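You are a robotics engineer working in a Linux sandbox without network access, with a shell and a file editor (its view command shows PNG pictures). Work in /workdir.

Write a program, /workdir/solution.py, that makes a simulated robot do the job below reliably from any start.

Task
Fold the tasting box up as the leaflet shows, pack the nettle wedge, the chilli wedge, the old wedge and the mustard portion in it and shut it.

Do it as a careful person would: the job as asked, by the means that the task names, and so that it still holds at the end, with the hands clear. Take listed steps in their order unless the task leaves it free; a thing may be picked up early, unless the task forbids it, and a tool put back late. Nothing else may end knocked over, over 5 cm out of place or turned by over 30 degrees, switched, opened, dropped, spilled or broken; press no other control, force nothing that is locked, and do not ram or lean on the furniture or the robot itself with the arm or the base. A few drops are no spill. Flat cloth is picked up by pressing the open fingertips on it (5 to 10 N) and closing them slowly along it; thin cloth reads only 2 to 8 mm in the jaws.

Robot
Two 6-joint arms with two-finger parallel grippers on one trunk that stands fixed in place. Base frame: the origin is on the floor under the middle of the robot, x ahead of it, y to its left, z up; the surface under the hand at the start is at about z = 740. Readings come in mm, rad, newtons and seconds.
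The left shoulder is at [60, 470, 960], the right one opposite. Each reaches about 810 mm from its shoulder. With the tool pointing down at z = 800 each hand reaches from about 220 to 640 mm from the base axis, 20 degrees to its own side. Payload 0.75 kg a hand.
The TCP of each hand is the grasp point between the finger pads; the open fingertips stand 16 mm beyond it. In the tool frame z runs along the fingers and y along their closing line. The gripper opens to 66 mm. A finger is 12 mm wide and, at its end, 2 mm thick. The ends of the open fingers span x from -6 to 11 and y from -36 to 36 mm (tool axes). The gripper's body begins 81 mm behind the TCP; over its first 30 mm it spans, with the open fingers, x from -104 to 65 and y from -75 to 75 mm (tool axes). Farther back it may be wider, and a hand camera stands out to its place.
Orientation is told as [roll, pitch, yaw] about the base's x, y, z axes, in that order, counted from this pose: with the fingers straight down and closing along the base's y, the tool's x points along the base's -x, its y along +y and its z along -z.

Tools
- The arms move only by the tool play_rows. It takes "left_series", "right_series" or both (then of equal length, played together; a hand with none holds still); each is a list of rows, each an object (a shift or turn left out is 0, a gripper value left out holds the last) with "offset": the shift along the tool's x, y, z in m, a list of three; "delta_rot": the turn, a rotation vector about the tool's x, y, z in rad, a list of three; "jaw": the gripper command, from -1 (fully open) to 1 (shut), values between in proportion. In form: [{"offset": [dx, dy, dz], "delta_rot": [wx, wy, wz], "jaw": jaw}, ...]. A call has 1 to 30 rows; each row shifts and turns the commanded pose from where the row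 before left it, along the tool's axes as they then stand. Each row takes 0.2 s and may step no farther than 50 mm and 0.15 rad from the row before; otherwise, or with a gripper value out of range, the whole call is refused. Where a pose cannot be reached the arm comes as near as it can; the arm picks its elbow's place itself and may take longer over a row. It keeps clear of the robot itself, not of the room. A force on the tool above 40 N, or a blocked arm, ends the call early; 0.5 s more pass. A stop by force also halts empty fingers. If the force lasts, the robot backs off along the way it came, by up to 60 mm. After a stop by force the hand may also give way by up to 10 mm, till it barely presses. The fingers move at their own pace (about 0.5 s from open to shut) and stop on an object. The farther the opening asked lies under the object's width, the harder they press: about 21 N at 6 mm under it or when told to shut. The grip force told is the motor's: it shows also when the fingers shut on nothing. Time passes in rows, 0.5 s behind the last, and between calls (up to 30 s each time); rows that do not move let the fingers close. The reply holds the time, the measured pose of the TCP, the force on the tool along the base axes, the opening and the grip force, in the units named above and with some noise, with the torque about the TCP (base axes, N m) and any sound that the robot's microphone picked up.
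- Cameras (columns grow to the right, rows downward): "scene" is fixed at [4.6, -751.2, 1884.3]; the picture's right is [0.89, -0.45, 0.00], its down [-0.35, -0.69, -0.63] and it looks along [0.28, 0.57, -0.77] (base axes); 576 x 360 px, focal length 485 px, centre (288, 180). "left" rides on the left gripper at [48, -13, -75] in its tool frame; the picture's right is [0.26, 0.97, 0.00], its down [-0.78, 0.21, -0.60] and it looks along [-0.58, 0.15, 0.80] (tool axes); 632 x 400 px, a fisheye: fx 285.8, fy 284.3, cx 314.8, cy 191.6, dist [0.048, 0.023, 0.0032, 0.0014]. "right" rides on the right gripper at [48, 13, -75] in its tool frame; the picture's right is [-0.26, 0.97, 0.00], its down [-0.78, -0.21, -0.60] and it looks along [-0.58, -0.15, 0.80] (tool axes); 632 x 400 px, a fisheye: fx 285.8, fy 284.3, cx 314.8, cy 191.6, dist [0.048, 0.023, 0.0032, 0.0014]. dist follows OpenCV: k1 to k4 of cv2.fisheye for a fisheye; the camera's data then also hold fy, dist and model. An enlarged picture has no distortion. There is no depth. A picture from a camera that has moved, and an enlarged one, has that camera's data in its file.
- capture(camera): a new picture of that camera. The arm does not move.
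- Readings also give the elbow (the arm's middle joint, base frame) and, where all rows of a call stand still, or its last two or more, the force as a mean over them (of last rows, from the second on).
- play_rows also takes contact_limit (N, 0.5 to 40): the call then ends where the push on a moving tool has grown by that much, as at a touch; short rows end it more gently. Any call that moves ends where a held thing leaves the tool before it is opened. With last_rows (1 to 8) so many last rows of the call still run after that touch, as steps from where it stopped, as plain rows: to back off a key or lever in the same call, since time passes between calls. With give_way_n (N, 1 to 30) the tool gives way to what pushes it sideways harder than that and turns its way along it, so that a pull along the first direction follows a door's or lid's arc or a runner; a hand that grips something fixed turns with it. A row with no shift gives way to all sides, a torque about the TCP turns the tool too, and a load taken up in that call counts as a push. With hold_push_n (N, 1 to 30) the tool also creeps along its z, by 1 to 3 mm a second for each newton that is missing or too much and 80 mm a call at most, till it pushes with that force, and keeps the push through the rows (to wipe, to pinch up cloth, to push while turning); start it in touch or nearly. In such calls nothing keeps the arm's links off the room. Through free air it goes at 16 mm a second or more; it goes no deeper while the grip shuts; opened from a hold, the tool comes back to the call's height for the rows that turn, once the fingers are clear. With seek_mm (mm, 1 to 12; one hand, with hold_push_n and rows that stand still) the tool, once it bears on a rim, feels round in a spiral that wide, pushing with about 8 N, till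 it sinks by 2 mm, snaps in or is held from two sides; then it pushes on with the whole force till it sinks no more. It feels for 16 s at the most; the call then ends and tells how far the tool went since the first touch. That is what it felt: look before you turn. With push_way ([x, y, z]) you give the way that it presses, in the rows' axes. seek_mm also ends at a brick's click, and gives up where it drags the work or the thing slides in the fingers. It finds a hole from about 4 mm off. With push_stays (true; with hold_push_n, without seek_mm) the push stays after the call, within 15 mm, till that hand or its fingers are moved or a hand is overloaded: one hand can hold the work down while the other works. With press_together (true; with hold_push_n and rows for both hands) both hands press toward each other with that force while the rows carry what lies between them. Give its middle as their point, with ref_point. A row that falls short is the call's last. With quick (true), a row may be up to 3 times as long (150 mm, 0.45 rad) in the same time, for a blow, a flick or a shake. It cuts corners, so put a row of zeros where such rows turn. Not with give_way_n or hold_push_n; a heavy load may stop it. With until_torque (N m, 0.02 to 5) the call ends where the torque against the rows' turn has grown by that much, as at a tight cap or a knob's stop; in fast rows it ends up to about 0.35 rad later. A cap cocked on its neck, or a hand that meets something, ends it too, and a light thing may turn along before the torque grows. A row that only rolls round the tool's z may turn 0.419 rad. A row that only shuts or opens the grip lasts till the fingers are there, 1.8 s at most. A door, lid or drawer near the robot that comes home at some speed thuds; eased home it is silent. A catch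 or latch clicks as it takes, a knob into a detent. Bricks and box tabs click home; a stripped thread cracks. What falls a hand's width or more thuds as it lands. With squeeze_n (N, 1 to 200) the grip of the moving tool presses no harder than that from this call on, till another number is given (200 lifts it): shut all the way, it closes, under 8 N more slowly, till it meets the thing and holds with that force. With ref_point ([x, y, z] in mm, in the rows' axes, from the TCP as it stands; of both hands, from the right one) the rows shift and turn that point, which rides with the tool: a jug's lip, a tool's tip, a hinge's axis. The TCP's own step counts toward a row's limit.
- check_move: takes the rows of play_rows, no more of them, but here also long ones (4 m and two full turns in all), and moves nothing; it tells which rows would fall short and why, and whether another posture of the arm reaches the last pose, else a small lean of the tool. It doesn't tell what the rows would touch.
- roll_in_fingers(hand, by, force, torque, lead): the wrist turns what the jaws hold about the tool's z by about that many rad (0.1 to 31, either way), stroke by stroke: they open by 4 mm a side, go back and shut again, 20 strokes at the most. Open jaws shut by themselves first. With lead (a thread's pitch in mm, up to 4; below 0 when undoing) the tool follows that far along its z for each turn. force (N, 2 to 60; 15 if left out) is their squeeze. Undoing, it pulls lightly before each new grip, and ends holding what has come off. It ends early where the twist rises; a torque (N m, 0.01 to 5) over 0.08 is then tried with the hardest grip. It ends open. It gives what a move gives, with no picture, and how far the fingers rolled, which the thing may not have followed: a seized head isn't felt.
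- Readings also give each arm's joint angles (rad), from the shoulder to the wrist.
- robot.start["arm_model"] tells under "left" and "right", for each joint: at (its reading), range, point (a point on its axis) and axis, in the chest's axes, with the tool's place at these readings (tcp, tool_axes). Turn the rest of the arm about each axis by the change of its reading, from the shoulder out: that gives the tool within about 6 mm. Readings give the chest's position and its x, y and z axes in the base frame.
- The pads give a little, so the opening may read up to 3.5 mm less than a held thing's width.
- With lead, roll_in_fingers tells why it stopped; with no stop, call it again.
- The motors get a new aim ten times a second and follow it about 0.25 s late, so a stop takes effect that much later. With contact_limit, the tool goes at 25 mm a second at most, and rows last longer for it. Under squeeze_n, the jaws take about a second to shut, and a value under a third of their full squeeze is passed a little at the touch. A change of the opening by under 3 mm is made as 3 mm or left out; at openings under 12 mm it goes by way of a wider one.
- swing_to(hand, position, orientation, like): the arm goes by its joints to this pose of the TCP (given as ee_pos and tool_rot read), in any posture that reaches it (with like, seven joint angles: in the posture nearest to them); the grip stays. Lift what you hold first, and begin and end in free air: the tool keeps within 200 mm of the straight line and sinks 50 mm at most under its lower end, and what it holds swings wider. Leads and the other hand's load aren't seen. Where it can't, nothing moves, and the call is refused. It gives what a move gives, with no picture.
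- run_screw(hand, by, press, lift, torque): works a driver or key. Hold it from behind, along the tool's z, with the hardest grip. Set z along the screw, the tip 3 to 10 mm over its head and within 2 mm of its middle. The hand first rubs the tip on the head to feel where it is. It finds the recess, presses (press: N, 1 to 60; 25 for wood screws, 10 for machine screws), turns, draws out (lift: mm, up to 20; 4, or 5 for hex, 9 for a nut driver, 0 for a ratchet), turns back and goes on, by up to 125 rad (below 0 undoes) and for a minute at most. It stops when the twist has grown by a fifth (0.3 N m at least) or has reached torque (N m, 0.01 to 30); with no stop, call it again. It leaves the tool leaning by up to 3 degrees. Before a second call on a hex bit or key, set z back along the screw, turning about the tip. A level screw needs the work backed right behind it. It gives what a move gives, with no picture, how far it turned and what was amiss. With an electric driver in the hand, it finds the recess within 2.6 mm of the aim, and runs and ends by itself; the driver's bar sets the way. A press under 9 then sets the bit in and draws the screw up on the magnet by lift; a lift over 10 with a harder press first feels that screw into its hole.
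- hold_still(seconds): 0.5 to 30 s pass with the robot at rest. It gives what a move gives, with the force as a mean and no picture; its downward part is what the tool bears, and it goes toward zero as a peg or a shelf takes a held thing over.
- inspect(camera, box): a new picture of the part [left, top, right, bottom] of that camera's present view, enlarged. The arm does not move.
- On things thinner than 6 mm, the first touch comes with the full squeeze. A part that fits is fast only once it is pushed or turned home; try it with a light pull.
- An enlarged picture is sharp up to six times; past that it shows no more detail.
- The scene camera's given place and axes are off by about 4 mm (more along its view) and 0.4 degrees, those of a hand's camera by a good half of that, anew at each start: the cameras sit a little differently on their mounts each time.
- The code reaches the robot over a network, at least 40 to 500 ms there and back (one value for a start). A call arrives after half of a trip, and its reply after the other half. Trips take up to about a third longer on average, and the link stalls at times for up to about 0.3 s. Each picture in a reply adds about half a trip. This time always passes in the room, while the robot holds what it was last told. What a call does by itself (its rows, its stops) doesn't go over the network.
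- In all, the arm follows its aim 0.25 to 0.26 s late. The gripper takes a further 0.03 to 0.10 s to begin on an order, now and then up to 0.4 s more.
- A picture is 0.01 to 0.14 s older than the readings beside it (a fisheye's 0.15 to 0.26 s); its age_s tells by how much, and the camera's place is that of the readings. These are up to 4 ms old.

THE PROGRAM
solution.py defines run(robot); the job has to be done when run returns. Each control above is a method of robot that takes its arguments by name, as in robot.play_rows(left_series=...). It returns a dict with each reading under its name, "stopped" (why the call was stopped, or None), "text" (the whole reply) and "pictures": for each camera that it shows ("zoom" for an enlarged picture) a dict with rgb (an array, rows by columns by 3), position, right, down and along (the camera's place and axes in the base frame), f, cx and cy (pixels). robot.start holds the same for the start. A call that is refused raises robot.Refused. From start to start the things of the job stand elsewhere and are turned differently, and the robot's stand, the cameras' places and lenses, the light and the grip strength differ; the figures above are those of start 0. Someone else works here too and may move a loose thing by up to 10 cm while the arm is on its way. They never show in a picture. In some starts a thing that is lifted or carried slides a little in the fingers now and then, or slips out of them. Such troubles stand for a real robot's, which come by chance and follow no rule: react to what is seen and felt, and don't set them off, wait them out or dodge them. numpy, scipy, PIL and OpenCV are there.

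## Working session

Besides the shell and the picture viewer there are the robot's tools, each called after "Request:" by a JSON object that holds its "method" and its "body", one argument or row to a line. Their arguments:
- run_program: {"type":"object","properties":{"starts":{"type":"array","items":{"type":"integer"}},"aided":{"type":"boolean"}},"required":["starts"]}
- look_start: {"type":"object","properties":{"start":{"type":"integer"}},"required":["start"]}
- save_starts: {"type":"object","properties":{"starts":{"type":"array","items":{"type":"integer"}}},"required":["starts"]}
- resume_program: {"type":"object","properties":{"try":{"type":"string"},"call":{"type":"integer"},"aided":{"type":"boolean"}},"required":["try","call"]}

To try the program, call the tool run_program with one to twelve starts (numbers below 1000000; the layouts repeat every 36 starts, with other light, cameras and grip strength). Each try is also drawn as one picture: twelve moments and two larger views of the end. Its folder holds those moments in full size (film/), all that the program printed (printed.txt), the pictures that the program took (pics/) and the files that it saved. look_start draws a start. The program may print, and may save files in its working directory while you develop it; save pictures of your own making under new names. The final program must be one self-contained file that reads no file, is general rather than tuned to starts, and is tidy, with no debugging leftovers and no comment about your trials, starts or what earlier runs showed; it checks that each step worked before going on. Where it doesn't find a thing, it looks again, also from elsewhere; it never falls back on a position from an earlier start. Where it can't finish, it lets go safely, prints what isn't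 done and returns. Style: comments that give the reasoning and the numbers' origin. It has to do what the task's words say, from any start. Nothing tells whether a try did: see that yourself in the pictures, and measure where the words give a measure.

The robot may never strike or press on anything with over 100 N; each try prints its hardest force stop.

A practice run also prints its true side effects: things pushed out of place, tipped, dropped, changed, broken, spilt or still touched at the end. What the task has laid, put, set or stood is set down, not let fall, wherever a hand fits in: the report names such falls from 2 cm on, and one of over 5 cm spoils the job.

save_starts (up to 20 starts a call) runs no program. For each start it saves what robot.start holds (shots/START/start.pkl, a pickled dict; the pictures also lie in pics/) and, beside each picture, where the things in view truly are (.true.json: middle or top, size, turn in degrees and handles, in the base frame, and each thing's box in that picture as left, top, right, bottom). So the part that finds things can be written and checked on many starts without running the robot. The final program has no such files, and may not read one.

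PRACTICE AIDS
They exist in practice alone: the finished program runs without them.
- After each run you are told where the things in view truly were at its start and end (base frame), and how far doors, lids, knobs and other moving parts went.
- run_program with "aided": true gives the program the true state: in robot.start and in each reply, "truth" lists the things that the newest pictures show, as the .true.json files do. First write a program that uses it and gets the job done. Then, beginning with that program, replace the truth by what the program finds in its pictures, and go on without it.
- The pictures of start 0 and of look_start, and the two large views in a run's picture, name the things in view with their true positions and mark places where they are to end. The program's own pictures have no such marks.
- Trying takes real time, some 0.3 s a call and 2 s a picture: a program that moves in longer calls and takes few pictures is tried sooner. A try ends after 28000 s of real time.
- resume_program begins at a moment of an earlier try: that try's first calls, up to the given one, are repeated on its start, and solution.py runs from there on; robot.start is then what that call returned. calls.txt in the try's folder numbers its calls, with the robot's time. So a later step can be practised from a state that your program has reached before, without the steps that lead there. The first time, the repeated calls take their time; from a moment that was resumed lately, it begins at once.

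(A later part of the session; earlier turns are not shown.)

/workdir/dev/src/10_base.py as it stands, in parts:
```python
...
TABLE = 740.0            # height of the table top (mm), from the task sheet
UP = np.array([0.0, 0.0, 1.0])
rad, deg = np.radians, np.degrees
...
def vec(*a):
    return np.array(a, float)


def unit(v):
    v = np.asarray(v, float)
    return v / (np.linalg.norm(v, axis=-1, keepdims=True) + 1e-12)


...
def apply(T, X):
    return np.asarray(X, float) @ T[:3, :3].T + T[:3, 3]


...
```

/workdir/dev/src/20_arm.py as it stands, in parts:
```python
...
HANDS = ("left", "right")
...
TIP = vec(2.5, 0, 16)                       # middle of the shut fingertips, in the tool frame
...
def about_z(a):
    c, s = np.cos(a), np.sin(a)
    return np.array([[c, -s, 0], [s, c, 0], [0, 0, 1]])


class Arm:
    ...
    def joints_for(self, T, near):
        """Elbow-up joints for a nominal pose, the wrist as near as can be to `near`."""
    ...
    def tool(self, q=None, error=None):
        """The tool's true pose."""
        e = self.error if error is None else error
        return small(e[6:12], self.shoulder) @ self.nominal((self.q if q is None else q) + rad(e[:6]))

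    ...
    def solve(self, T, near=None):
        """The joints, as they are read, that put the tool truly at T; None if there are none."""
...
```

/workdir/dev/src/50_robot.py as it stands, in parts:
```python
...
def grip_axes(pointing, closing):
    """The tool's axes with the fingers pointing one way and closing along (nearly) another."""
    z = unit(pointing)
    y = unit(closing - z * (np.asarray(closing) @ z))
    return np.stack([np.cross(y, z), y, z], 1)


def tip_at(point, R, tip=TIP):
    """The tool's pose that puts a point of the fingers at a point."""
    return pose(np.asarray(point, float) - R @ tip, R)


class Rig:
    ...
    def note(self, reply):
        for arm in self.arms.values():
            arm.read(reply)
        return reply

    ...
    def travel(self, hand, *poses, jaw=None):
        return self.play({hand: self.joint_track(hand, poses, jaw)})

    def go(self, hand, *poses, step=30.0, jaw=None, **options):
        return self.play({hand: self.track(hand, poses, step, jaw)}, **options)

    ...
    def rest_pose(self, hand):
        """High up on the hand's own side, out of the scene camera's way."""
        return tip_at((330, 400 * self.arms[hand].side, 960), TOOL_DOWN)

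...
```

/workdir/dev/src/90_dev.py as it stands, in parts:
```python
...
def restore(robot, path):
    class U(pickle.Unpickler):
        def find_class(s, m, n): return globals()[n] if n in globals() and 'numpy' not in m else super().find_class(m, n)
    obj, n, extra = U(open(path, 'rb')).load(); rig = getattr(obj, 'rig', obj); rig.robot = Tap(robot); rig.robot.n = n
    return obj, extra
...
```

```bash
cd /workdir && cat dev/src/10_base.py dev/src/20_arm.py dev/src/30_vision.py
```

```text
"""Fold the tasting box, pack it and shut it."""
import cv2
import numpy as np
from scipy.ndimage import map_coordinates
from scipy.spatial.transform import Rotation

TABLE = 740.0            # height of the table top (mm), from the task sheet
UP = np.array([0.0, 0.0, 1.0])
rad, deg = np.radians, np.degrees


class Trouble(Exception):
    """A step did not work, and trying again would not help."""


# ---------------------------------------------------------------------------------------------
# Poses are 4 x 4 matrices in mm.
# ---------------------------------------------------------------------------------------------

def vec(*a):
    return np.array(a, float)


def unit(v):
    v = np.asarray(v, float)
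    return v / (np.linalg.norm(v, axis=-1, keepdims=True) + 1e-12)


def turn(w):
    """Rotation matrix of a rotation vector."""
    return cv2.Rodrigues(np.array(w, float))[0]


def turn_of(R):
    return Rotation.from_matrix(R).as_rotvec()


def pose(p=(0, 0, 0), R=None):
    T = np.eye(4)
    T[:3, 3] = p
    if R is not None:
        T[:3, :3] = R
    return T


def inverse(T):
    return pose(-T[:3, :3].T @ T[:3, 3], T[:3, :3].T)


def apply(T, X):
    return np.asarray(X, float) @ T[:3, :3].T + T[:3, 3]


def about(point, w):
    """The turn by the rotation vector w about a point."""
    R = turn(w)
    return pose(point - R @ point, R)


def small(x, point=np.zeros(3)):
    """A correction of x[:3] mm and x[3:] degrees about a point."""
    return pose(x[:3]) @ about(point, rad(x[3:]))


def flat(x, y, yaw):
    """The frame of something that lies on the table."""
    return pose((x, y, TABLE), turn(UP * yaw))


def between(A, B, s):
    return pose(A[:3, 3] + s * (B[:3, 3] - A[:3, 3]),
                A[:3, :3] @ turn(s * turn_of(A[:3, :3].T @ B[:3, :3])))


def gap(A, B):
    """Distance (mm) and angle (rad) between two poses."""
    return (np.linalg.norm(A[:3, 3] - B[:3, 3]),
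            np.linalg.norm(turn_of(A[:3, :3].T @ B[:3, :3])))


# ---------------------------------------------------------------------------------------------
# The arms
# ---------------------------------------------------------------------------------------------

HANDS = ("left", "right")
TOOL_DOWN = np.diag([-1.0, 1.0, -1.0])      # the tool's axes at roll = pitch = yaw = 0
UPPER_ARM = vec(59.5, 0, 300)               # link lengths, from robot.start["arm_model"]
FOREARM, WRIST_TO_TCP = 300.0, 199.8
Q_MIN = vec(-3.054, -1.815, 0.035, -3.054, -1.833, -3.054)
Q_MAX = vec(3.054, 1.222, 3.107, 3.054, 2.199, 3.054)
TIP = vec(2.5, 0, 16)                       # middle of the shut fingertips, in the tool frame
# Each joint stops short of its command by its friction and sags under gravity (both measured
# in free air). Adding these to the command cuts the tool's error from 8 mm to about 2 mm.
LAG = rad([0.27, 0.62, 0.41, 0.15, 0.18, 0.30])
SAG = rad([0.0, 0.85, 0.48, 0.0, 0.15, 0.0])


def about_y(a):
    c, s = np.cos(a), np.sin(a)
    return np.array([[c, 0, s], [0, 1, 0], [-s, 0, c]])


def about_z(a):
    c, s = np.cos(a), np.sin(a)
    return np.array([[c, -s, 0], [s, c, 0], [0, 0, 1]])


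class Arm:
    """Kinematics and state of one arm.

    `nominal` poses are those that the robot reads and is commanded in. True poses follow from
    them by `error`: six joint offsets, the pose of the arm's foot and that of its camera.
    """

    def __init__(self, name, start):
        self.name = name
        self.side = 1 if name == "left" else -1
        self.shoulder = vec(60, 470 * self.side, 960)
        self.signs = vec(-self.side, 1, 1, -self.side, 1, -self.side)
        self.error = np.zeros(18)
        self.read(start)
        self.mount = inverse(self.nominal(self.q)) @ camera_pose(start["pictures"][name])
        self.aim = self.q.copy()            # where the joints are meant to be
        self.way = np.zeros(6)              # the way each joint last went, -1 to 1
        self.sag = SAG.copy()
        self.command = self.nominal(self.q - SAG)
        self.jaw = 66.0

    def read(self, reply):
        name = self.name
        R = Rotation.from_euler("xyz", reply[name + "_tool_rot"]).as_matrix() @ TOOL_DOWN
        joints = np.array(reply[name + "_joint angles"])[[0, 1, 3, 4, 5, 6]] * self.signs
        # The pose is read more finely than the joints, but fixes them badly near a singularity.
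        q = self.joints_for(pose(reply[name + "_ee_pos"], R), joints)
        self.q = q if q is not None and np.abs(q - joints).max() < 0.005 else joints
        self.width = reply[name + "_gripper_width"]
        self.force = np.array(reply[name + "_wrist_force"])

    def links(self, q):
        """Elbow, wrist and the tool's axes."""
        A = about_z(q[0]) @ about_y(q[1])
        B = A @ about_y(q[2])
        elbow = self.shoulder + A @ UPPER_ARM
        return elbow, elbow + B[:, 2] * FOREARM, B @ about_z(q[3]) @ about_y(q[4]) @ about_z(q[5])

    def nominal(self, q):
        _, wrist, R = self.links(q)
        return pose(wrist + R[:, 2] * WRIST_TO_TCP, R)

    def joints_for(self, T, near):
        """Elbow-up joints for a nominal pose, the wrist as near as can be to `near`."""
        w = T[:3, 3] - WRIST_TO_TCP * T[:3, 2] - self.shoulder
        upper, crook = np.linalg.norm(UPPER_ARM), np.arctan2(UPPER_ARM[0], UPPER_ARM[2])
        c = (w @ w - upper ** 2 - FOREARM ** 2) / (2 * upper * FOREARM)
        if abs(c) > 1:
            return None
        bend = np.arccos(c)
        q1 = np.arctan2(w[1], w[0])
        q2 = (np.arctan2(np.hypot(w[0], w[1]), w[2]) - crook
              - np.arctan2(FOREARM * np.sin(bend), upper + FOREARM * c))
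        q3 = bend + crook
        M = (about_z(q1) @ about_y(q2 + q3)).T @ T[:3, :3]
        both = [vec(q1, q2, q3, np.arctan2(s * M[1, 2], s * M[0, 2]),
                    s * np.arccos(np.clip(M[2, 2], -1, 1)), np.arctan2(s * M[2, 1], -s * M[2, 0]))
                for s in (1, -1)]
        return both[0] if near is None else min(both, key=lambda q: np.abs(q - near).sum())

    def tool(self, q=None, error=None):
        """The tool's true pose."""
        e = self.error if error is None else error
        return small(e[6:12], self.shoulder) @ self.nominal((self.q if q is None else q) + rad(e[:6]))

    def camera(self, q, error=None):
        e = self.error if error is None else error
        return self.tool(q, e) @ self.mount @ small(e[12:])

    def tip(self):
        return apply(self.tool(), TIP)

    def solve(self, T, near=None):
        """The joints, as they are read, that put the tool truly at T; None if there are none."""
        offsets = rad(self.error[:6])
        q = self.joints_for(inverse(small(self.error[6:12], self.shoulder)) @ T,
                            None if near is None else near + offsets)
        if q is None:
            return None
        q = q - offsets
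        # With the elbow straighter than 0.2 rad, the allowance for friction would be out of reach.
        fits = (q > Q_MIN + 0.03).all() and (q < Q_MAX - 0.03).all() and q[2] > 0.4
        return q if fits else None

    def row(self, q, jaw):
        """The row that takes the joints to q. It moves this arm's book-keeping on."""
        self.way = np.clip(self.way + (q - self.aim) / rad(0.08), -1, 1)
        self.aim = q
        command = self.nominal(q + LAG * self.way - self.sag)
        step = inverse(self.command) @ command
        self.command = command
        row = {"offset": (step[:3, 3] / 1000).tolist(), "delta_rot": turn_of(step[:3, :3]).tolist()}
        if jaw is not None and jaw != self.jaw:
            self.jaw = jaw
            row["jaw"] = float(np.clip(1 - jaw / 33, -1, 1))
        return row


# ---------------------------------------------------------------------------------------------
# Pictures
# ---------------------------------------------------------------------------------------------

def camera_pose(picture):
    R = np.stack([picture["right"], picture["down"], picture["along"]], 1)
    return pose(picture["position"], Rotation.from_matrix(R).as_matrix())


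class View:
    """A picture, the true pose T of its camera, and the colour measures taken from it."""

    def __init__(self, picture, T):
        self.lens = {k: picture[k] for k in ("f", "fy", "cx", "cy", "dist") if k in picture}
        self.T = T
        self.rgb = cv2.GaussianBlur(picture["rgb"].astype(np.float32), (0, 0), 0.7)
        self.light = self.rgb.sum(2)
        # Red against green: brown card reads about +0.06, the green table -0.12, greys near 0.
        self.red = (self.rgb[..., 0] - self.rgb[..., 1]) / (self.light + 30)

    def project(self, X, T=None):
        T = self.T if T is None else T
        Y = (X - T[:3, 3]) @ T[:3, :3]
        lens = self.lens
        if lens.get("dist") is not None:
            r = np.hypot(Y[..., 0], Y[..., 1]) + 1e-9
            t = np.arctan2(r, Y[..., 2])
            s = t * np.polyval(np.r_[lens["dist"][::-1], 1], t * t) / r
        else:
            s = 1 / np.maximum(Y[..., 2], 1.0)
        return np.stack([lens["f"] * Y[..., 0] * s + lens["cx"],
                         lens.get("fy", lens["f"]) * Y[..., 1] * s + lens["cy"]], -1)

    def sample(self, image, px):
        """The image's values at pixels; nan outside it."""
        return map_coordinates(image, [px[..., 1] - 0.5, px[..., 0] - 0.5], order=1, cval=np.nan)
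```

```bash
cd /workdir && cat dev/src/40_blank.py dev/src/50_robot.py
```

```text
# ---------------------------------------------------------------------------------------------
# The flat blank: finding it, and calibrating the arms and cameras on it
# ---------------------------------------------------------------------------------------------
# The box frame has its origin on the table under the middle of the box's floor. Its u axis
# points away from the robot and v to the robot's left, where the front wall is.

CARD = 2.8               # thickness of the card (mm)
# Half of the outline (u, v), measured in pictures and scaled by the floor's 183 x 193 mm.
HALF_OUTLINE = [
    (34, 209.4), (35, 212.4), (66, 212.4), (67, 209.4), (86.5, 209.4), (89, 156.4), (89, 149.6),
    (91.5, 149.6), (91.5, 96.5), (94, 96.5), (94, 154), (133, 154), (143.2, 134), (143.2, 93.2),
    (145, 93.2), (145, -93.2), (143.2, -93.2), (143.2, -133), (133, -153), (94, -153),
    (94, -96.5), (91.5, -96.5), (91.5, -149.5), (87, -149.5), (87, -154.3), (100, -158),
    (112, -170), (122, -184), (132.4, -203), (132.4, -307.6), (87, -326), (87, -332.7),
    (82.5, -332.7), (70.5, -377.3)]
OUTLINE = np.vstack([HALF_OUTLINE, (np.array(HALF_OUTLINE) * [-1, 1])[::-1]])


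def outline_points(step=4.0):
    """Points along the blank's outline and the outward normals there, without the narrow cuts."""
    points, normals = [], []
    for a, b in zip(OUTLINE, np.roll(OUTLINE, -1, 0)):
        length, along = np.linalg.norm(b - a), unit(b - a)
        if length < 9 or (a[0] == b[0] and 90 < abs(a[0]) < 95):
            continue
        for s in np.arange(3, length - 2.9, step):
            points.append([*(a + along * s), 0])
            normals.append([-along[1], along[0], 0])
    return np.array(points), np.array(normals)


RIM, RIM_OUT = outline_points()


def find_edges(view, X, along, out, reach):
    """Look for the border from card to table across each of the edge points X.

    Gives the pixels found, the normals searched along, and which searches found a border.
    """
    px = view.project(X)
    tangent = view.project(X + along) - px
    normal = unit(np.stack([-tangent[:, 1], tangent[:, 0]], 1))
    normal *= np.sign((normal * (view.project(X + out) - px)).sum(1))[:, None]
    steps = np.arange(-reach - 3, reach + 3.01, 0.5)
    red = view.sample(view.red, px[:, None] + normal[:, None] * steps[None, :, None])
    drop = np.nan_to_num(red[:, 5:-7] - red[:, 7:-5])
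    score = drop * ((red[:, :-12] > 0.025) & (red[:, 12:] < -0.045))
    rows, best = np.arange(len(px)), score.argmax(1)
    found = (score[rows, best] > 0.01) & (best > 0) & (best < score.shape[1] - 1)
    best = np.clip(best, 1, score.shape[1] - 2)
    a, b, c = (drop[rows, best + k] for k in (-1, 0, 1))
    shift = steps[best + 6] + 0.5 * np.clip(0.5 * (a - c) / (a - 2 * b + c - 1e-9), -1, 1)
    return px + normal * shift[:, None], normal, found


def match_outline(view, blank, reach):
    """Outline points (box frame) that the view shows, with their pixels and normals."""
    X = RIM.copy()
    # Seen from outside, the card's lower edge borders on the table; from inside, its upper edge.
    X[:, 2] = np.where(((apply(inverse(blank), view.T[:3, 3]) - X) * RIM_OUT).sum(1) > 0, 0, CARD)
    out = RIM_OUT @ blank[:3, :3].T
    px, normal, found = find_edges(view, apply(blank, X), np.cross(UP, out), out, reach)
    return X[found], px[found], normal[found]


def robust_fit(residuals, x, prior, spread, scale, rounds=4):
    """Gauss-Newton with Cauchy weights of the given scale, and a prior on every parameter."""
    x = np.array(x, float)
    for _ in range(rounds):
        r = residuals(x)
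        J = np.stack([(residuals(x + d) - r) / 1e-3 for d in np.eye(len(x)) * 1e-3], 1)
        w = 1 / (1 + (r / scale) ** 2) / scale ** 2
        H = J.T @ (J * w[:, None]) + np.diag(1 / spread ** 2)
        x -= np.linalg.solve(H, J.T @ (w * r) + (x - prior) / spread ** 2)
    return x, np.linalg.inv(H)


def table_map(view, image, height=0.0, cell=4.0):
    """An image laid onto the table's plane: the cells' x and y, and the values."""
    x, y = np.meshgrid(np.arange(100, 900, cell), np.arange(-760, 760, cell), indexing="ij")
    X = np.stack([x, y, np.full_like(x, TABLE + height)], -1)
    return x, y, view.sample(image, view.project(X))


def search_blank(views):
    """Rough place (x, y, yaw) of the flat blank: card inside its outline and table around it."""
    evidence = 0
    for view in views:
        x, y, red = table_map(view, view.red)
        light = table_map(view, view.light)[2]
        evidence = evidence + ((red > 0.03) & (light > 150)) * 1.0 - (red < -0.045)
    best = (-np.inf, None)
    for yaw in rad(np.arange(-60, 61, 2)):
        corners = (OUTLINE @ about_z(yaw)[:2, :2].T / 4 + 110)[:, ::-1]
        shape = cv2.fillPoly(np.zeros((221, 221), np.uint8), [np.round(corners).astype(np.int32)], 1)
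        kernel = 2.0 * shape - cv2.dilate(shape, np.ones((13, 13), np.uint8))
        score = cv2.filter2D(evidence.astype(np.float32), -1, kernel.astype(np.float32),
                             borderType=cv2.BORDER_CONSTANT) / shape.sum() / len(views)
        at = np.unravel_index(score.argmax(), score.shape)
        if score[at] > best[0]:
            best = (score[at], vec(x[at], y[at], yaw))
    return best


def fit_blank(views, place, reaches=(24, 12, 6, 3, 3)):
    """Refine the blank's place in calibrated views. Also gives how many outline points fit."""
    start = place * [1, 1, 100]
    x = start
    for reach in reaches:
        seen = [(v, *match_outline(v, flat(x[0], x[1], x[2] / 100), reach)) for v in views]

        def residuals(x):
            blank = flat(x[0], x[1], x[2] / 100)
            return np.concatenate([((v.project(apply(blank, X)) - px) * n).sum(1)
                                   for v, X, px, n in seen])

        x, _ = robust_fit(residuals, x, start, vec(30, 30, 10), max(0.5, reach / 6))
    return x / [1, 1, 100], int((np.abs(residuals(x)) < 1).sum())


def lock_on(view, blank):
    """Match the outline in a view whose camera may be 20 mm and 6 degrees off its given pose."""
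    given, centre = view.T, apply(view.T, (0, 0, 90))     # the errors turn about the fingertips
    x = np.zeros(6)
    for reach in (45, 30, 16, 8, 4, 3):
        view.T = small(x, centre) @ given
        X, px, normal = match_outline(view, blank, reach)
        if len(X) < 30:
            view.T = given
            return None

        def residuals(x):
            return ((view.project(apply(blank, X), small(x, centre) @ given) - px) * normal).sum(1)

        x, _ = robust_fit(residuals, x, np.zeros(6), vec(4, 4, 4, 1.5, 1.5, 1.5), max(0.5, reach / 6))
    view.T = given
    return (X, px, normal) if np.median(np.abs(residuals(x))) < 0.5 else None


# Spreads of the errors, from the task sheet: joint offsets (degrees), then the arm's foot, the
# hand camera and the scene camera (mm and degrees).
ARM_SPREAD = vec(1, 1, 1, 3, 3, 3, 6, 6, 6, 0.5, 0.5, 0.5, 2.5, 2.5, 5, 0.3, 0.3, 0.3)
SCENE_SPREAD = vec(4, 4, 8, 0.4, 0.4, 0.4)


def adjust(arms, shots, scene, place):
    """Fit all errors and the blank's place to matched outlines.

    `shots` are (hand or None for the scene camera, joints, view, matches). Gives the median
    misfit of each shot in pixels, the scene camera's pose and the blank's place.
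    """
    def unpack(x):
        errors = {"left": x[:18], "right": x[18:36]}
        cameras = [arms[h].camera(q, errors[h]) if h else scene @ small(x[36:42])
                   for h, q, _, _ in shots]
        return errors, cameras, flat(x[42], x[43], rad(x[44]))

    def misfits(x):
        _, cameras, blank = unpack(x)
        return [((view.project(apply(blank, X), T) - px) * n).sum(1)
                for T, (_, _, view, (X, px, n)) in zip(cameras, shots)]

    prior = np.r_[np.zeros(42), place[:2], deg(place[2])]
    # Neighbouring outline points share their errors, so the priors get the weight of ten.
    spread = np.r_[ARM_SPREAD, ARM_SPREAD, SCENE_SPREAD, 50, 50, 10] / 3
    x = prior.copy()
    for scale in (20, 5, 1.5, 0.6, 0.5):
        x, _ = robust_fit(lambda x: np.concatenate(misfits(x)), x, prior, spread, scale, rounds=2)
    for hand, error in unpack(x)[0].items():
        arms[hand].error = error
    return ([np.median(np.abs(r)) for r in misfits(x)], scene @ small(x[36:42]),
            vec(x[42], x[43], rad(x[44])))


# ---------------------------------------------------------------------------------------------
# Moving and looking
# ---------------------------------------------------------------------------------------------

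def grip_axes(pointing, closing):
    """The tool's axes with the fingers pointing one way and closing along (nearly) another."""
    z = unit(pointing)
    y = unit(closing - z * (np.asarray(closing) @ z))
    return np.stack([np.cross(y, z), y, z], 1)


def tip_at(point, R, tip=TIP):
    """The tool's pose that puts a point of the fingers at a point."""
    return pose(np.asarray(point, float) - R @ tip, R)


class Rig:
    """The robot, with its errors taken out."""

    def __init__(self, robot):
        self.robot = robot
        self.arms = {hand: Arm(hand, robot.start) for hand in HANDS}
        self.scene_picture = robot.start["pictures"]["scene"]
        self.scene = camera_pose(self.scene_picture)

    def note(self, reply):
        for arm in self.arms.values():
            arm.read(reply)
        return reply

    def swing(self, hand, T):
        """Go to T through free air. Afterwards the robot's own command is known exactly."""
        arm = self.arms[hand]
        q = arm.solve(T)
        goal = arm.nominal(q - arm.sag)
        angles = Rotation.from_matrix(goal[:3, :3] @ TOOL_DOWN).as_euler("xyz")
        like = np.insert(q * arm.signs, 2, 0.0)
        self.note(self.robot.swing_to(hand=hand, position=goal[:3, 3].tolist(),
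                                      orientation=angles.tolist(), like=like.tolist()))
        arm.command, arm.aim, arm.way = goal, q, np.zeros(6)

    def play(self, tracks, **options):
        """Play one track of (joints, jaw) for each hand named; the shorter one waits at its end."""
        count = max(len(track) for track in tracks.values())
        for first in range(0, count, 30):
            series = {}
            for hand, track in tracks.items():
                steps = [track[min(i, len(track) - 1)] for i in range(first, min(first + 30, count))]
                series[hand + "_series"] = [self.arms[hand].row(*step) for step in steps]
            reply = self.note(self.robot.play_rows(**series, **options))
            if reply["stopped"]:
                for hand in tracks:         # after a stop the command is the measured pose
                    arm = self.arms[hand]
                    arm.command, arm.aim, arm.way = arm.nominal(arm.q), arm.q, np.zeros(6)
                raise Trouble("a move was stopped: " + str(reply["stopped"]))
        return reply

    def track(self, hand, poses, step=30.0, jaw=None):
        """Joints along straight lines through the poses, `step` mm of the fingertips to a row."""
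        arm = self.arms[hand]
        q, shift = arm.aim, pose(TIP)
        last, track = arm.tool(q) @ shift, []
        for goal in poses:
            goal, opening = goal if isinstance(goal, tuple) else (goal, jaw)
            goal = goal @ shift
            distance, angle = gap(last, goal)
            count = max(1, int(np.ceil(max(distance / step, angle / 0.11))))
            for i in range(1, count + 1):
                q = arm.solve(between(last, goal, i / count) @ inverse(shift), q)
                if q is None:
                    raise Trouble(f"the {hand} hand cannot reach {np.round(goal[:3, 3])}")
                track.append((q, opening))
            last = goal
        return track

    def joint_track(self, hand, poses, jaw=None):
        """Joints moving evenly through the poses: for free air, where it never meets a limit."""
        arm = self.arms[hand]
        last, track = arm.aim, []
        for goal in poses:
            q = arm.solve(goal)
            if q is None:
                raise Trouble(f"the {hand} hand cannot reach {np.round(goal[:3, 3])}")
            way = [arm.nominal(last + (q - last) * s) for s in np.linspace(0, 1, 13)]
            distance, angle = 12 * np.max([gap(a, b) for a, b in zip(way, way[1:])], 0)
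            count = max(1, int(np.ceil(max(distance / 35, angle / 0.11, np.abs(q - last).max() / 0.15))))
            track += [(last + (q - last) * (i + 1) / count, jaw) for i in range(count)]
            last = q
        return track

    def travel(self, hand, *poses, jaw=None):
        return self.play({hand: self.joint_track(hand, poses, jaw)})

    def go(self, hand, *poses, step=30.0, jaw=None, **options):
        return self.play({hand: self.track(hand, poses, step, jaw)}, **options)

    def go_both(self, left, right, step=30.0):
        return self.play({"left": self.track("left", left, step), "right": self.track("right", right, step)})

    def settle(self, hand, within=1.0, tries=4):
        """In free air, close in on the pose last aimed at, and learn the sag from what is left."""
        arm = self.arms[hand]
        for _ in range(tries):
            if np.linalg.norm(arm.tip() - apply(arm.tool(arm.aim), TIP)) < within:
                break
            miss = arm.aim - arm.q
            # A joint that has to go on the way it came only needs a little more command; one that
            # has to go back has to cross its whole band of friction.
            arm.way = np.where(np.abs(miss) > rad(0.1), np.sign(miss), arm.way)
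            arm.sag = SAG + np.clip(arm.sag - SAG - 0.5 * miss, -rad(1), rad(1))
            self.play({hand: [(arm.aim, None)] * 2})

    def look(self, hand):
        """A view from a hand's camera, once the arm is at rest."""
        self.note(self.robot.hold_still(seconds=0.5))
        arm = self.arms[hand]
        return View(self.robot.capture(camera=hand)["pictures"][hand], arm.camera(arm.q))

    def overview(self, points=None):
        """A view from the scene camera, enlarged to the points if there are any."""
        if points is None:
            return View(self.robot.capture(camera="scene")["pictures"]["scene"], self.scene)
        px = View(self.scene_picture, self.scene).project(np.asarray(points))
        size = self.scene_picture["rgb"].shape[1::-1]
        low = np.clip(px.min(0) - 6, 0, np.subtract(size, 40))
        high = np.clip(px.max(0) + 6, low + 40, size)
        reply = self.robot.inspect(camera="scene", box=[int(v) for v in (*low, *high)])
        return View(reply["pictures"]["zoom"], self.scene)

    def rest_pose(self, hand):
        """High up on the hand's own side, out of the scene camera's way."""
        return tip_at((330, 400 * self.arms[hand].side, 960), TOOL_DOWN)

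    def calibration_poses(self, hand, blank):
        """Poses over the blank that move every joint and keep much of the outline in view."""
        arm = self.arms[hand]
        middle = apply(blank, (0, 40 if hand == "left" else -190, 0))
        poses = []
        # Tips' shift out from the robot and toward the hand's side, height, tilt toward the
        # other side, tilt away from the robot, and roll of the hand (degrees).
        for out, aside, height, across, away, roll in (
                (-70, 30, 190, 0, -15, 0), (-20, 60, 150, 35, -15, 30), (-60, 40, 110, 45, 0, 80),
                (10, 20, 130, 35, 10, 110), (-30, 20, 170, 10, 10, 60), (-90, -60, 120, 20, -20, 20),
                (-60, -40, 90, 35, -10, -35), (-20, -20, 140, 30, 10, -90), (-90, 50, 100, 5, -25, -30)):
            point = middle + (out, aside * arm.side, height)
            point[0] = np.clip(point[0], 310, 470)
            R = turn(rad([-across * arm.side, -away, 0])) @ about_z(rad(roll) * arm.side) @ TOOL_DOWN
            for _ in range(12):
                q = arm.solve(tip_at(point, R))
                if q is not None and q[2] > 0.6:
                    poses.append(tip_at(point, R))
                    break
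                point += 15 * unit((arm.shoulder - point) * (1, 1, 0))
        return poses

    def blank_views(self, blank):
        """Two enlarged scene views, one of each half of the blank."""
        corners = np.c_[OUTLINE, np.zeros(len(OUTLINE))]
        return [self.overview(apply(blank, part * (1.15, 1.1, 1)))
                for part in (corners[corners[:, 1] > -160], corners[corners[:, 1] < -90])]

    def find_blank(self):
        """The flat blank's place, from the scene camera."""
        score, place = search_blank([self.overview()])
        if score < 0.35:
            raise Trouble("the flat blank is not to be seen")
        return fit_blank(self.blank_views(flat(*place)), place)[0]

    def calibrate(self):
        """Learn the arms' and cameras' errors from views of the flat blank; gives its place."""
        for hand in HANDS:
            self.swing(hand, self.rest_pose(hand))
        for _ in range(3):
            place = self.find_blank()
            blank = flat(*place)
            shots = [(None, None, view, lock_on(view, blank)) for view in self.blank_views(blank)]
            for hand, arm in self.arms.items():
                for T in self.calibration_poses(hand, blank):
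                    self.travel(hand, T)
                    view = self.look(hand)
                    shots.append((hand, arm.q, view, lock_on(view, blank)))
                self.travel(hand, self.rest_pose(hand))
            # The views only belong together if nobody has moved the blank meanwhile.
            if np.abs((self.find_blank() - place) * (1, 1, 300)).max() > 1.5:
                continue
            shots = [shot for shot in shots if shot[3] is not None]
            given = camera_pose(self.scene_picture)
            misfit, self.scene, place = adjust(self.arms, shots, given, place)
            shots = [shot for shot, m in zip(shots, misfit) if m < 0.8]
            if all(sum(shot[0] == hand for shot in shots) >= 5 for hand in HANDS):
                misfit, self.scene, place = adjust(self.arms, shots, given, place)
                print('cal', len(shots), np.round(misfit, 2), [np.round(a.error, 1) for a in self.arms.values()])
                return place
        raise Trouble("the arms could not be calibrated on the blank")
```

```bash
cd /workdir && cat dev/src/90_dev.py dev/exp/e2.py dev/build.sh dev/snaps.py; cat dev/exp/e1.py
```

```text
# ======================= DEV ONLY =======================
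import pickle, json, os
np.set_printoptions(precision=1, suppress=True, linewidth=220)
class Tap:
    def __init__(s, robot): s._r = robot; s.n = 0; s.last = robot.start; s.start = robot.start; s.Refused = robot.Refused; s.truth = {}; s.log = []
    def __getattr__(s, name):
        f = getattr(s._r, name)
        def call(**k):
            s.n += 1
            r = f(**k)
            if 'left_ee_pos' in r: s.last = r
            for t in r.get('truth') or []: s.truth[t['name'].replace('tasting box ', '')] = dict(t, n=s.n)
            snd = [l for l in r['text'].split('\n') if 'sound' in l.lower() or 'heard' in l.lower() or 'click' in l.lower()]
            if snd or r['stopped']: print('   call', s.n, name, snd, r['stopped'])
            return r
        return call
def checkpoint(obj, name, **extra):
    rig = getattr(obj, 'rig', obj); tap = rig.robot; rig.robot = None
    import sys, types; m = types.ModuleType(__name__); m.__dict__.update(globals()); sys.modules[__name__] = m
    pickle.dump((obj, tap.n, extra), open(f'ck_{name}.pkl', 'wb')); rig.robot = tap
    print(f'CHECKPOINT {name} call {tap.n}')
def restore(robot, path):
    class U(pickle.Unpickler):
        def find_class(s, m, n): return globals()[n] if n in globals() and 'numpy' not in m else super().find_class(m, n)
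    obj, n, extra = U(open(path, 'rb')).load(); rig = getattr(obj, 'rig', obj); rig.robot = Tap(robot); rig.robot.n = n
    return obj, extra
SHORT = {'right side': 'nS', 'left side': 'fS', 'right front ear': 'nFE', 'left front ear': 'fFE', 'right back ear': 'nBE', 'left back ear': 'fBE', 'front wall': 'FW', 'wall top': 'WT', 'inner wall': 'IW', 'back wall': 'BW', 'lid': 'LID', 'right lid wing': 'nW', 'left lid wing': 'fW', 'lid flap': 'FL'}
def tr(rig):
    t = rig.robot.truth; b = t.get('tasting box')
    return (f"box {b['centre']} {(b['yaw'])%360-180:.0f} t{b['tilt']} " if b else '') + ' '.join(f"{v}={t[k]['now']:.0f}" + ('' if t[k]['n'] == rig.robot.n else '?') for k, v in SHORT.items() if k in t and abs(t[k]['now']) > 0.5)
def snap(rig, name, B, lo=(-170, -200, 0), hi=(170, 230, 130)):
    pts = apply(B, [(a, b, c) for a in (lo[0], hi[0]) for b in (lo[1], hi[1]) for c in (lo[2], hi[2])])
    v = rig.overview(pts); im = np.clip(v.rgb[..., ::-1], 0, 255).astype('u1').copy()
    cv2.putText(im, name, (4, 16), 0, 0.55, (0, 255, 255), 1); cv2.imwrite(f'snap_{rig.robot.n:04d}.png', im)
    return v
def st(rig, hand, B, tag=''):
    a = rig.arms[hand]; Bi = inverse(B)
    print(tag, hand[0], 'aim', apply(Bi, apply(a.tool(a.aim), TIP)), 'tip', apply(Bi, a.tip()), 'w', a.width, 'F', B[:3, :3].T @ a.force, tr(rig))
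def run(robot):
    rig, ex = restore(robot, '/workdir/runs/008_start33/ck_cal.pkl'); B = ex['B']; log = []
    for hand in HANDS:
        a = rig.arms[hand]; s = a.side
        P = vec(430, 290 * s, TABLE) if hand == 'left' else vec(330, -420, TABLE)
        out = unit((P - a.shoulder) * (1, 1, 0)); lat = np.cross(UP, out)
        for tilt, roll, jaw in [(0, 0, 0), (20, 0, 0), (40, 0, 0), (-15, 0, 0), (40, 90, 0), (40, 135, 0), (40, -45, 0), (40, -90, 0), (30, 170, 0), (15, 90, 66), (15, -90, 66)]:
            R = grip_axes(out * np.sin(rad(tilt)) - UP * np.cos(rad(tilt)), lat) @ about_z(rad(roll))
            tip = TIP + (0, jaw / 2 * np.sign(-R[2, 1]), 0)
            rig.travel(hand, tip_at(P + 50 * UP, R, tip), jaw=jaw); rig.go(hand, tip_at(P + 14 * UP, R, tip))
            zs = []
            low = 7 * abs(R[2, 0]) + 1 * abs(R[2, 1])
            for z in (low + 3, low, low - 2, low - 4):
                r = rig.go(hand, tip_at(P + z * UP, R, tip), step=6); r = rig.note(rig.robot.hold_still(seconds=0.6))
                zs.append(apply(a.tool(), tip)[2] - TABLE)
                log.append(dict(hand=hand, tilt=tilt, roll=roll, jaw=jaw, z=z, q=a.q, qc=a.joints_for(a.command, a.q), T=a.tool(), F=r[hand + '_mean force'], M=r[hand + '_moment']))
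            print(hand, tilt, roll, jaw, np.array(zs), 'down in tool', -a.tool()[2, :3] * 10, a.force)
            rig.go(hand, tip_at(P + 50 * UP, R, tip))
        rig.travel(hand, rig.rest_pose(hand))
    pickle.dump(log, open('touch.pkl', 'wb'))
#!/bin/bash
cd /workdir; cat dev/src/*.py $1 > solution.py; python3 -m py_compile solution.py
import sys,glob,cv2,numpy as np
exec(open('/workdir/dev/plot.py').read())
d=sys.argv[1] if len(sys.argv)>1 and sys.argv[1]!='-' else sorted(glob.glob('/workdir/runs/*'))[-1]
fs=sorted(glob.glob(d+'/snap_*.png')); fs=eval('fs['+sys.argv[2]+']') if len(sys.argv)>2 else fs
n=int(sys.argv[3]) if len(sys.argv)>3 else 3; w=int(sys.argv[4]) if len(sys.argv)>4 else 480
cv2.imwrite('/workdir/dev/v.png',grid([cv2.resize(cv2.imread(f),(w,w*5//8),interpolation=cv2.INTER_AREA) for f in fs],n))
def run(robot):
    rig = Rig(Tap(robot)); place = rig.calibrate(); print(place[:2], deg(place[2]), tr(rig))
    B = flat(*place); checkpoint(rig, 'cal', B=B)
    for hand in HANDS:
        a = rig.arms[hand]; R = B[:3, :3] @ grip_axes((0, -0.6 * a.side, -0.8), vec(a.side, 0, 0))
        if R[2, 0] > 0: R = R @ about_z(np.pi)
        for p in [(0, 40 * a.side, 60), (-60, 60 * a.side, 40), (-50, 30 * a.side, 20), (40, 30 * a.side, 20), (40, 40 * a.side, 12)]:
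            rig.go(hand, tip_at(apply(B, p), R), jaw=0); st(rig, hand, B); n = rig.robot.n; rig.settle(hand); st(rig, hand, B, f' settled {rig.robot.n-n}')
        for z in (8, 4, 0, -4, -8, -16, -24):
            rig.go(hand, tip_at(apply(B, (40, 40 * a.side, z)), R)); st(rig, hand, B, 'press')
        v = rig.look(hand)
        rig.go(hand, tip_at(apply(B, (40, 40 * a.side, 60)), R), rig.rest_pose(hand))
```

View /workdir/start0/pics/000_scene.png

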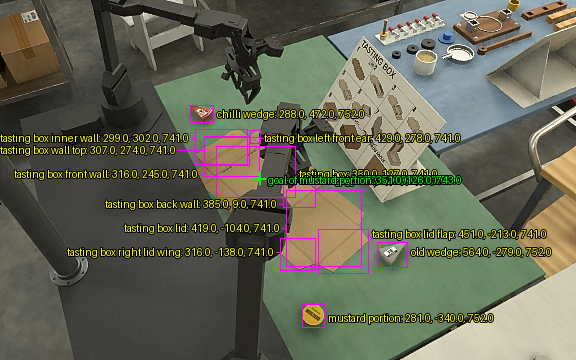

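```bash
cd /workdir && ls runs/011_start33 runs/008_start33 runs/008_start33/pics | head -80; cat runs/011_start33/printed.txt; python3 -c "
import json
d=json.load(open('shots/33/pics/000_scene.true.json')) if __import__('os').path.exists('shots/33/pics/000_scene.true.json') else None
print(d)
"; ls shots/33 shots/33/*
```

```text
runs/008_start33:
calls.txt
ck_cal.pkl
film
film.png
pics
printed.txt
solution.py

runs/008_start33/pics:
000_left.json
000_left.png
000_right.json
000_right.png
000_scene.json
000_scene.png
003_scene.json
003_scene.png
004_zoom.json
004_zoom.png
005_zoom.json
005_zoom.png
006_zoom.json
006_zoom.png
007_zoom.json
007_zoom.png
011_left.json
011_left.png
014_left.json
014_left.png
018_left.json
018_left.png
021_left.json
021_left.png
025_left.json
025_left.png
029_left.json
029_left.png
032_left.json
032_left.png
036_left.json
036_left.png
040_left.json
040_left.png
045_right.json
045_right.png
048_right.json
048_right.png
052_right.json
052_right.png
056_right.json
056_right.png
060_right.json
060_right.png
063_right.json
063_right.png
067_right.json
067_right.png
071_right.json
071_right.png
074_right.json
074_right.png
077_scene.json
077_scene.png
078_zoom.json
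078_zoom.png
079_zoom.json
079_zoom.png
104_left.json
104_left.png
136_right.json
136_right.png

runs/011_start33:
calls.txt
film
film.png
pics
printed.txt
solution.py
left 0 0 0 [1.7 0.2 0.1 0.1] down in tool [ 0.  -0.1 10. ] [-4.3  3.8 14.3]
left 20 0 0 [3.9 2.5 2.6 2.6] down in tool [3.4 0.1 9.4] [-11.2   6.2  16.3]
Traceback (most recent call last):
  File "solution.py", line 661, in run
    rig.travel(hand, tip_at(P + 50 * UP, R, tip), jaw=jaw); rig.go(hand, tip_at(P + 14 * UP, R, tip))
    ~~~~~~~~~~^^^^^^^^^^^^^^^^^^^^^^^^^^^^^^^^^^^^^^^^^^^^
  File "solution.py", line 509, in travel
    return self.play({hand: self.joint_track(hand, poses, jaw)})
                            ~~~~~~~~~~~~~~~~^^^^^^^^^^^^^^^^^^
  File "solution.py", line 500, in joint_track
    raise Trouble(f"the {hand} hand cannot reach {np.round(goal[:3, 3])}")
<run_path>.Trouble: the left hand cannot reach [422. 294. 804.]
{'time_s': 0.0, 'things': [{'name': 'tasting box', 'centre': [382.0, 36.0, 741.0], 'size': [183.0, 193.0, 3.0], 'yaw': 179.0, 'tilt': 0, 'foot_top_z': [740.0, 743.0], 'box': [208, 155, 308, 222]}, {'name': 'nettle wedge', 'centre': [610.0, 443.0, 752.0], 'size': [83.0, 53.0, 24.0], 'yaw': -72.0, 'tilt': 0, 'foot_top_z': [740.0, 764.0], 'box': [271, 81, 294, 98]}, {'name': 'tasting box inside', 'top': [381.0, 34.0, 743.0], 'size': [156.0, 156.0], 'yaw': 179.0}, {'name': 'chilli wedge', 'centre': [277.0, 322.0, 752.0], 'size': [83.0, 53.0, 24.0], 'yaw': -84.0, 'tilt': 0, 'foot_top_z': [740.0, 764.0], 'box': [178, 121, 197, 143]}, {'name': 'old wedge', 'centre': [648.0, -295.0, 752.0], 'size': [83.0, 53.0, 24.0], 'yaw': 108.0, 'tilt': 0, 'foot_top_z': [740.0, 764.0], 'box': [412, 226, 453, 259]}, {'name': 'mustard portion', 'centre': [619.0, -426.0, 752.0], 'size': [53.0, 53.0, 24.0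], 'yaw': 146.0, 'tilt': 0, 'foot_top_z': [740.0, 763.0], 'box': [452, 280, 482, 309]}, {'name': 'tasting box wall top', 'centre': [385.0, 189.0, 741.0], 'moves': 'turns', 'axis': [1.0, -0.02, 0.0], 'pivot': [385.0, 185.0, 741.0], 'now': -0.0, 'shut_open': [90.0, 0.0], 'box': [204, 143, 269, 159]}, {'name': 'tasting box inner wall', 'centre': [386.0, 218.0, 741.0], 'handles': [[386.0, 237.0, 741.0]], 'moves': 'turns', 'axis': [1.0, -0.02, 0.0], 'pivot': [385.0, 192.0, 741.0], 'now': -0.0, 'shut_open': [90.0, 0.0], 'box': [200, 134, 268, 158]}, {'name': 'tasting box front wall', 'centre': [385.0, 159.0, 741.0], 'moves': 'turns', 'axis': [1.0, -0.02, 0.0], 'pivot': [384.0, 132.0, 741.0], 'now': -0.0, 'shut_open': [90.0, 0.0], 'box': [202, 144, 278, 171]}, {'name': 'tasting box right front ear', 'centre': [267.0, 161.0, 741.0], 'handles': [[271.0, 184.0, 741.0]], 'moves': 'turns', 'axis': [1.0, -0.02, 0.0], 'pivot': [265.0, 132.0, 741.0], 'now': -0.0, 'shut_open': [90.0, 0.0], 'box': [185, 159, 207, 176]}, {'name': 'tasting box left front ear', 'centre': [503.0, 156.0, 741.0], 'handles': [[493.0, 178.0, 741.0]], 'moves': 'turns', 'axis': [1.0, -0.02, 0.0], 'pivot': [503.0, 126.0, 741.0], 'now': -0.0, 'shut_open': [90.0, 0.0], 'box': [271, 140, 296, 155]}, {'name': 'tasting box right side', 'centre': [263.0, 39.0, 741.0], 'moves': 'turns', 'axis': [0.02, 1.0, 0.0], 'pivot': [290.0, 38.0, 741.0], 'now': 0.0, 'shut_open': [90.0, 0.0], 'box': [187, 172, 230, 227]}, {'name': 'tasting box left side', 'centre': [500.0, 33.0, 741.0], 'moves': 'turns', 'axis': [-0.02, -1.0, 0.0], 'pivot': [473.0, 34.0, 741.0], 'now': 0.0, 'shut_open': [90.0, 0.0], 'box': [279, 151, 328, 200]}, {'name': 'tasting box right back ear', 'centre': [261.0, -84.0, 741.0], 'handles': [[264.0, -106.0, 741.0]],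 'moves': 'turns', 'axis': [-1.0, 0.02, 0.0], 'pivot': [261.0, -54.0, 741.0], 'now': 0.0, 'shut_open': [90.0, 0.0], 'box': [208, 221, 237, 245]}, {'name': 'tasting box back wall', 'centre': [378.0, -87.0, 741.0], 'moves': 'turns', 'axis': [-1.0, 0.02, 0.0], 'pivot': [379.0, -61.0, 741.0], 'now': -0.0, 'shut_open': [90.0, 0.0], 'box': [231, 201, 318, 238]}, {'name': 'tasting box right lid wing', 'centre': [268.0, -206.0, 741.0], 'handles': [[251.0, -218.0, 741.0]], 'moves': 'turns', 'axis': [0.02, 1.0, 0.0], 'pivot': [289.0, -203.0, 741.0], 'now': 0.0, 'shut_open': [90.0, 0.0], 'box': [227, 239, 269, 302]}]}
shots/33/start.pkl

shots/33:
pics
start.pkl

shots/33/pics:
000_left.json
000_left.png
000_left.true.json
000_right.json
000_right.png
000_right.true.json
000_scene.json
000_scene.png
000_scene.true.json
```

```bash
cd /workdir && ls runs/003_start7/pics runs/004_start7/pics | grep png | tr '\n' ' '; ls pics; cat runs/008_start33/calls.txt | tail -5
```

```text
000_left.png 000_right.png 000_scene.png 001_zoom.png 002_zoom.png 003_zoom.png 004_zoom.png 005_zoom.png 006_zoom.png 000_left.png 000_right.png 000_scene.png 111 139.4 s play_rows
112 140.2 s play_rows
113 141.4 s hold_still
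114 141.5 s capture
115 146.1 s play_rows
```

View /workdir/runs/008_start33/film.png

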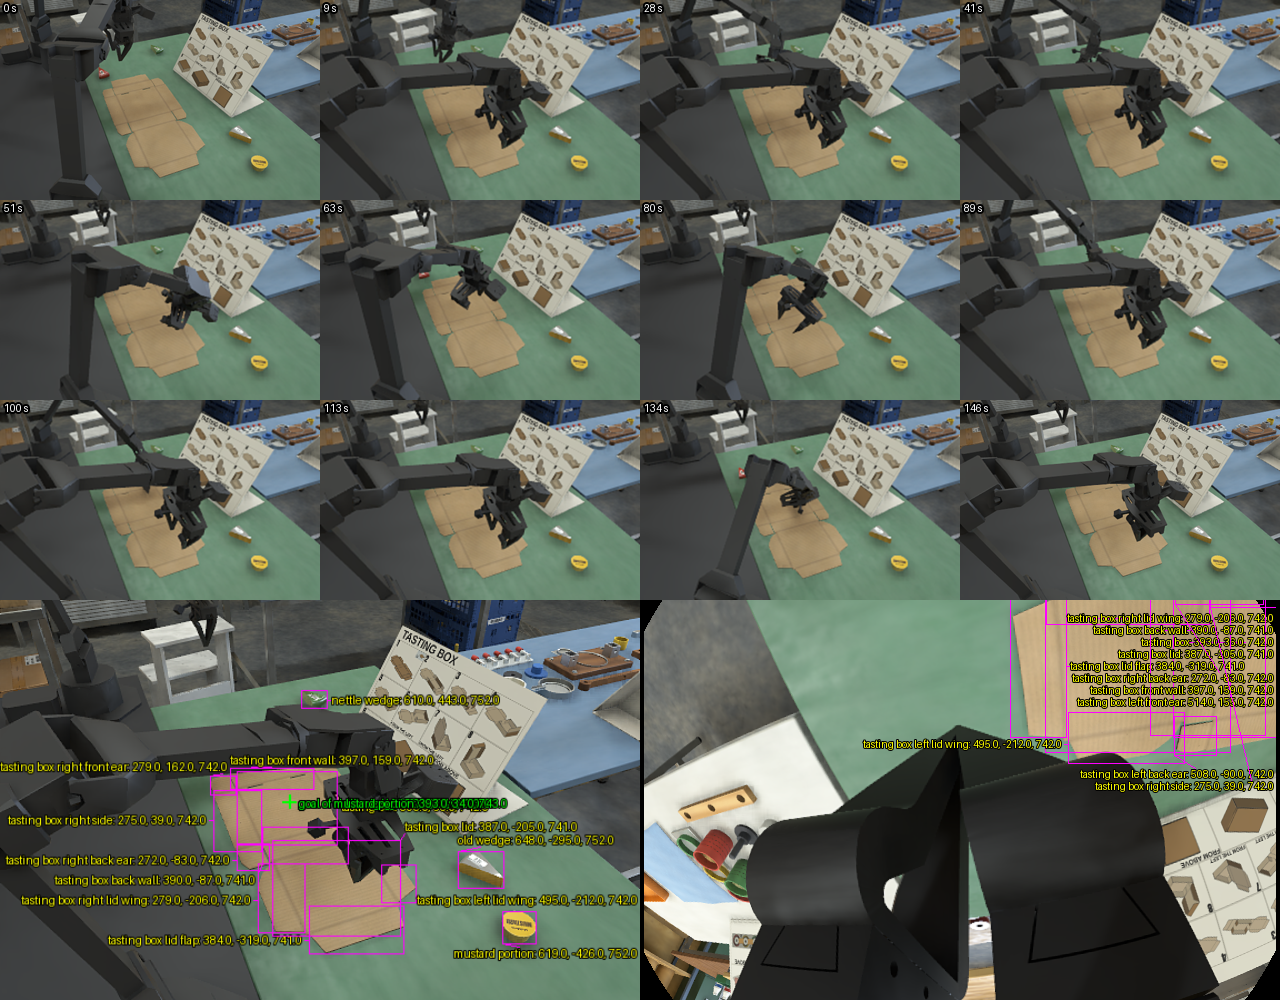

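```bash
cd /workdir && cat > dev/exp/e2.py <<'EOF'
def run(robot):
    rig, ex = restore(robot, '/workdir/runs/008_start33/ck_cal.pkl'); B = ex['B']; log = []
    for hand in HANDS:
        a = rig.arms[hand]; s = a.side
        P = vec(500, 290 * s, TABLE) if hand == 'left' else vec(490, -400, TABLE)
        out = unit((P - a.shoulder) * (1, 1, 0)); lat = np.cross(UP, out)
        for tilt, side, roll, jaw in [(0, 0, 0, 0), (20, 0, 0, 0), (30, 20, 0, 0), (-15, 0, 0, 0), (25, 0, 90, 0), (10, -35, 60, 0), (10, 35, -45, 0), (25, 0, -90, 0), (15, 0, 90, 66), (15, 0, -90, 66)]:
            R = grip_axes(out * np.tan(rad(tilt)) + lat * np.tan(rad(side)) - UP, lat) @ about_z(rad(roll))
            tip = TIP + (0, jaw / 2 * np.sign(-R[2, 1]), 0)
            if a.solve(tip_at(P + 50 * UP, R, tip)) is None or a.solve(tip_at(P - 5 * UP, R, tip)) is None: print('skip', tilt, side, roll); continue
            rig.travel(hand, tip_at(P + 50 * UP, R, tip), jaw=jaw); rig.go(hand, tip_at(P + 14 * UP, R, tip))
            zs = []
            low = 7 * abs(R[2, 0]) + 1 * abs(R[2, 1])
            for z in (low + 3, low, low - 2, low - 4, low - 6):
                try: r = rig.go(hand, tip_at(P + z * UP, R, tip), step=6)
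                except Trouble: break
                r = rig.note(rig.robot.hold_still(seconds=0.6))
                zs.append(apply(a.tool(), tip)[2] - TABLE)
                log.append(dict(hand=hand, tilt=tilt, roll=roll, jaw=jaw, z=z, q=a.q, qc=a.joints_for(a.command, a.q), T=a.tool(), F=r[hand + '_mean force'], F1=r[hand + '_wrist_force'], M=r[hand + '_moment']))
            print(hand, tilt, side, roll, jaw, np.array(zs), 'down in tool', -a.tool()[2, :3] * 10, a.force, apply(a.tool(), tip) - P)
            rig.go(hand, tip_at(P + 50 * UP, R, tip))
        rig.travel(hand, rig.rest_pose(hand))
    pickle.dump(log, open('touch.pkl', 'wb'))
EOF
dev/build.sh dev/exp/e2.py
```

```text
(no output)
```

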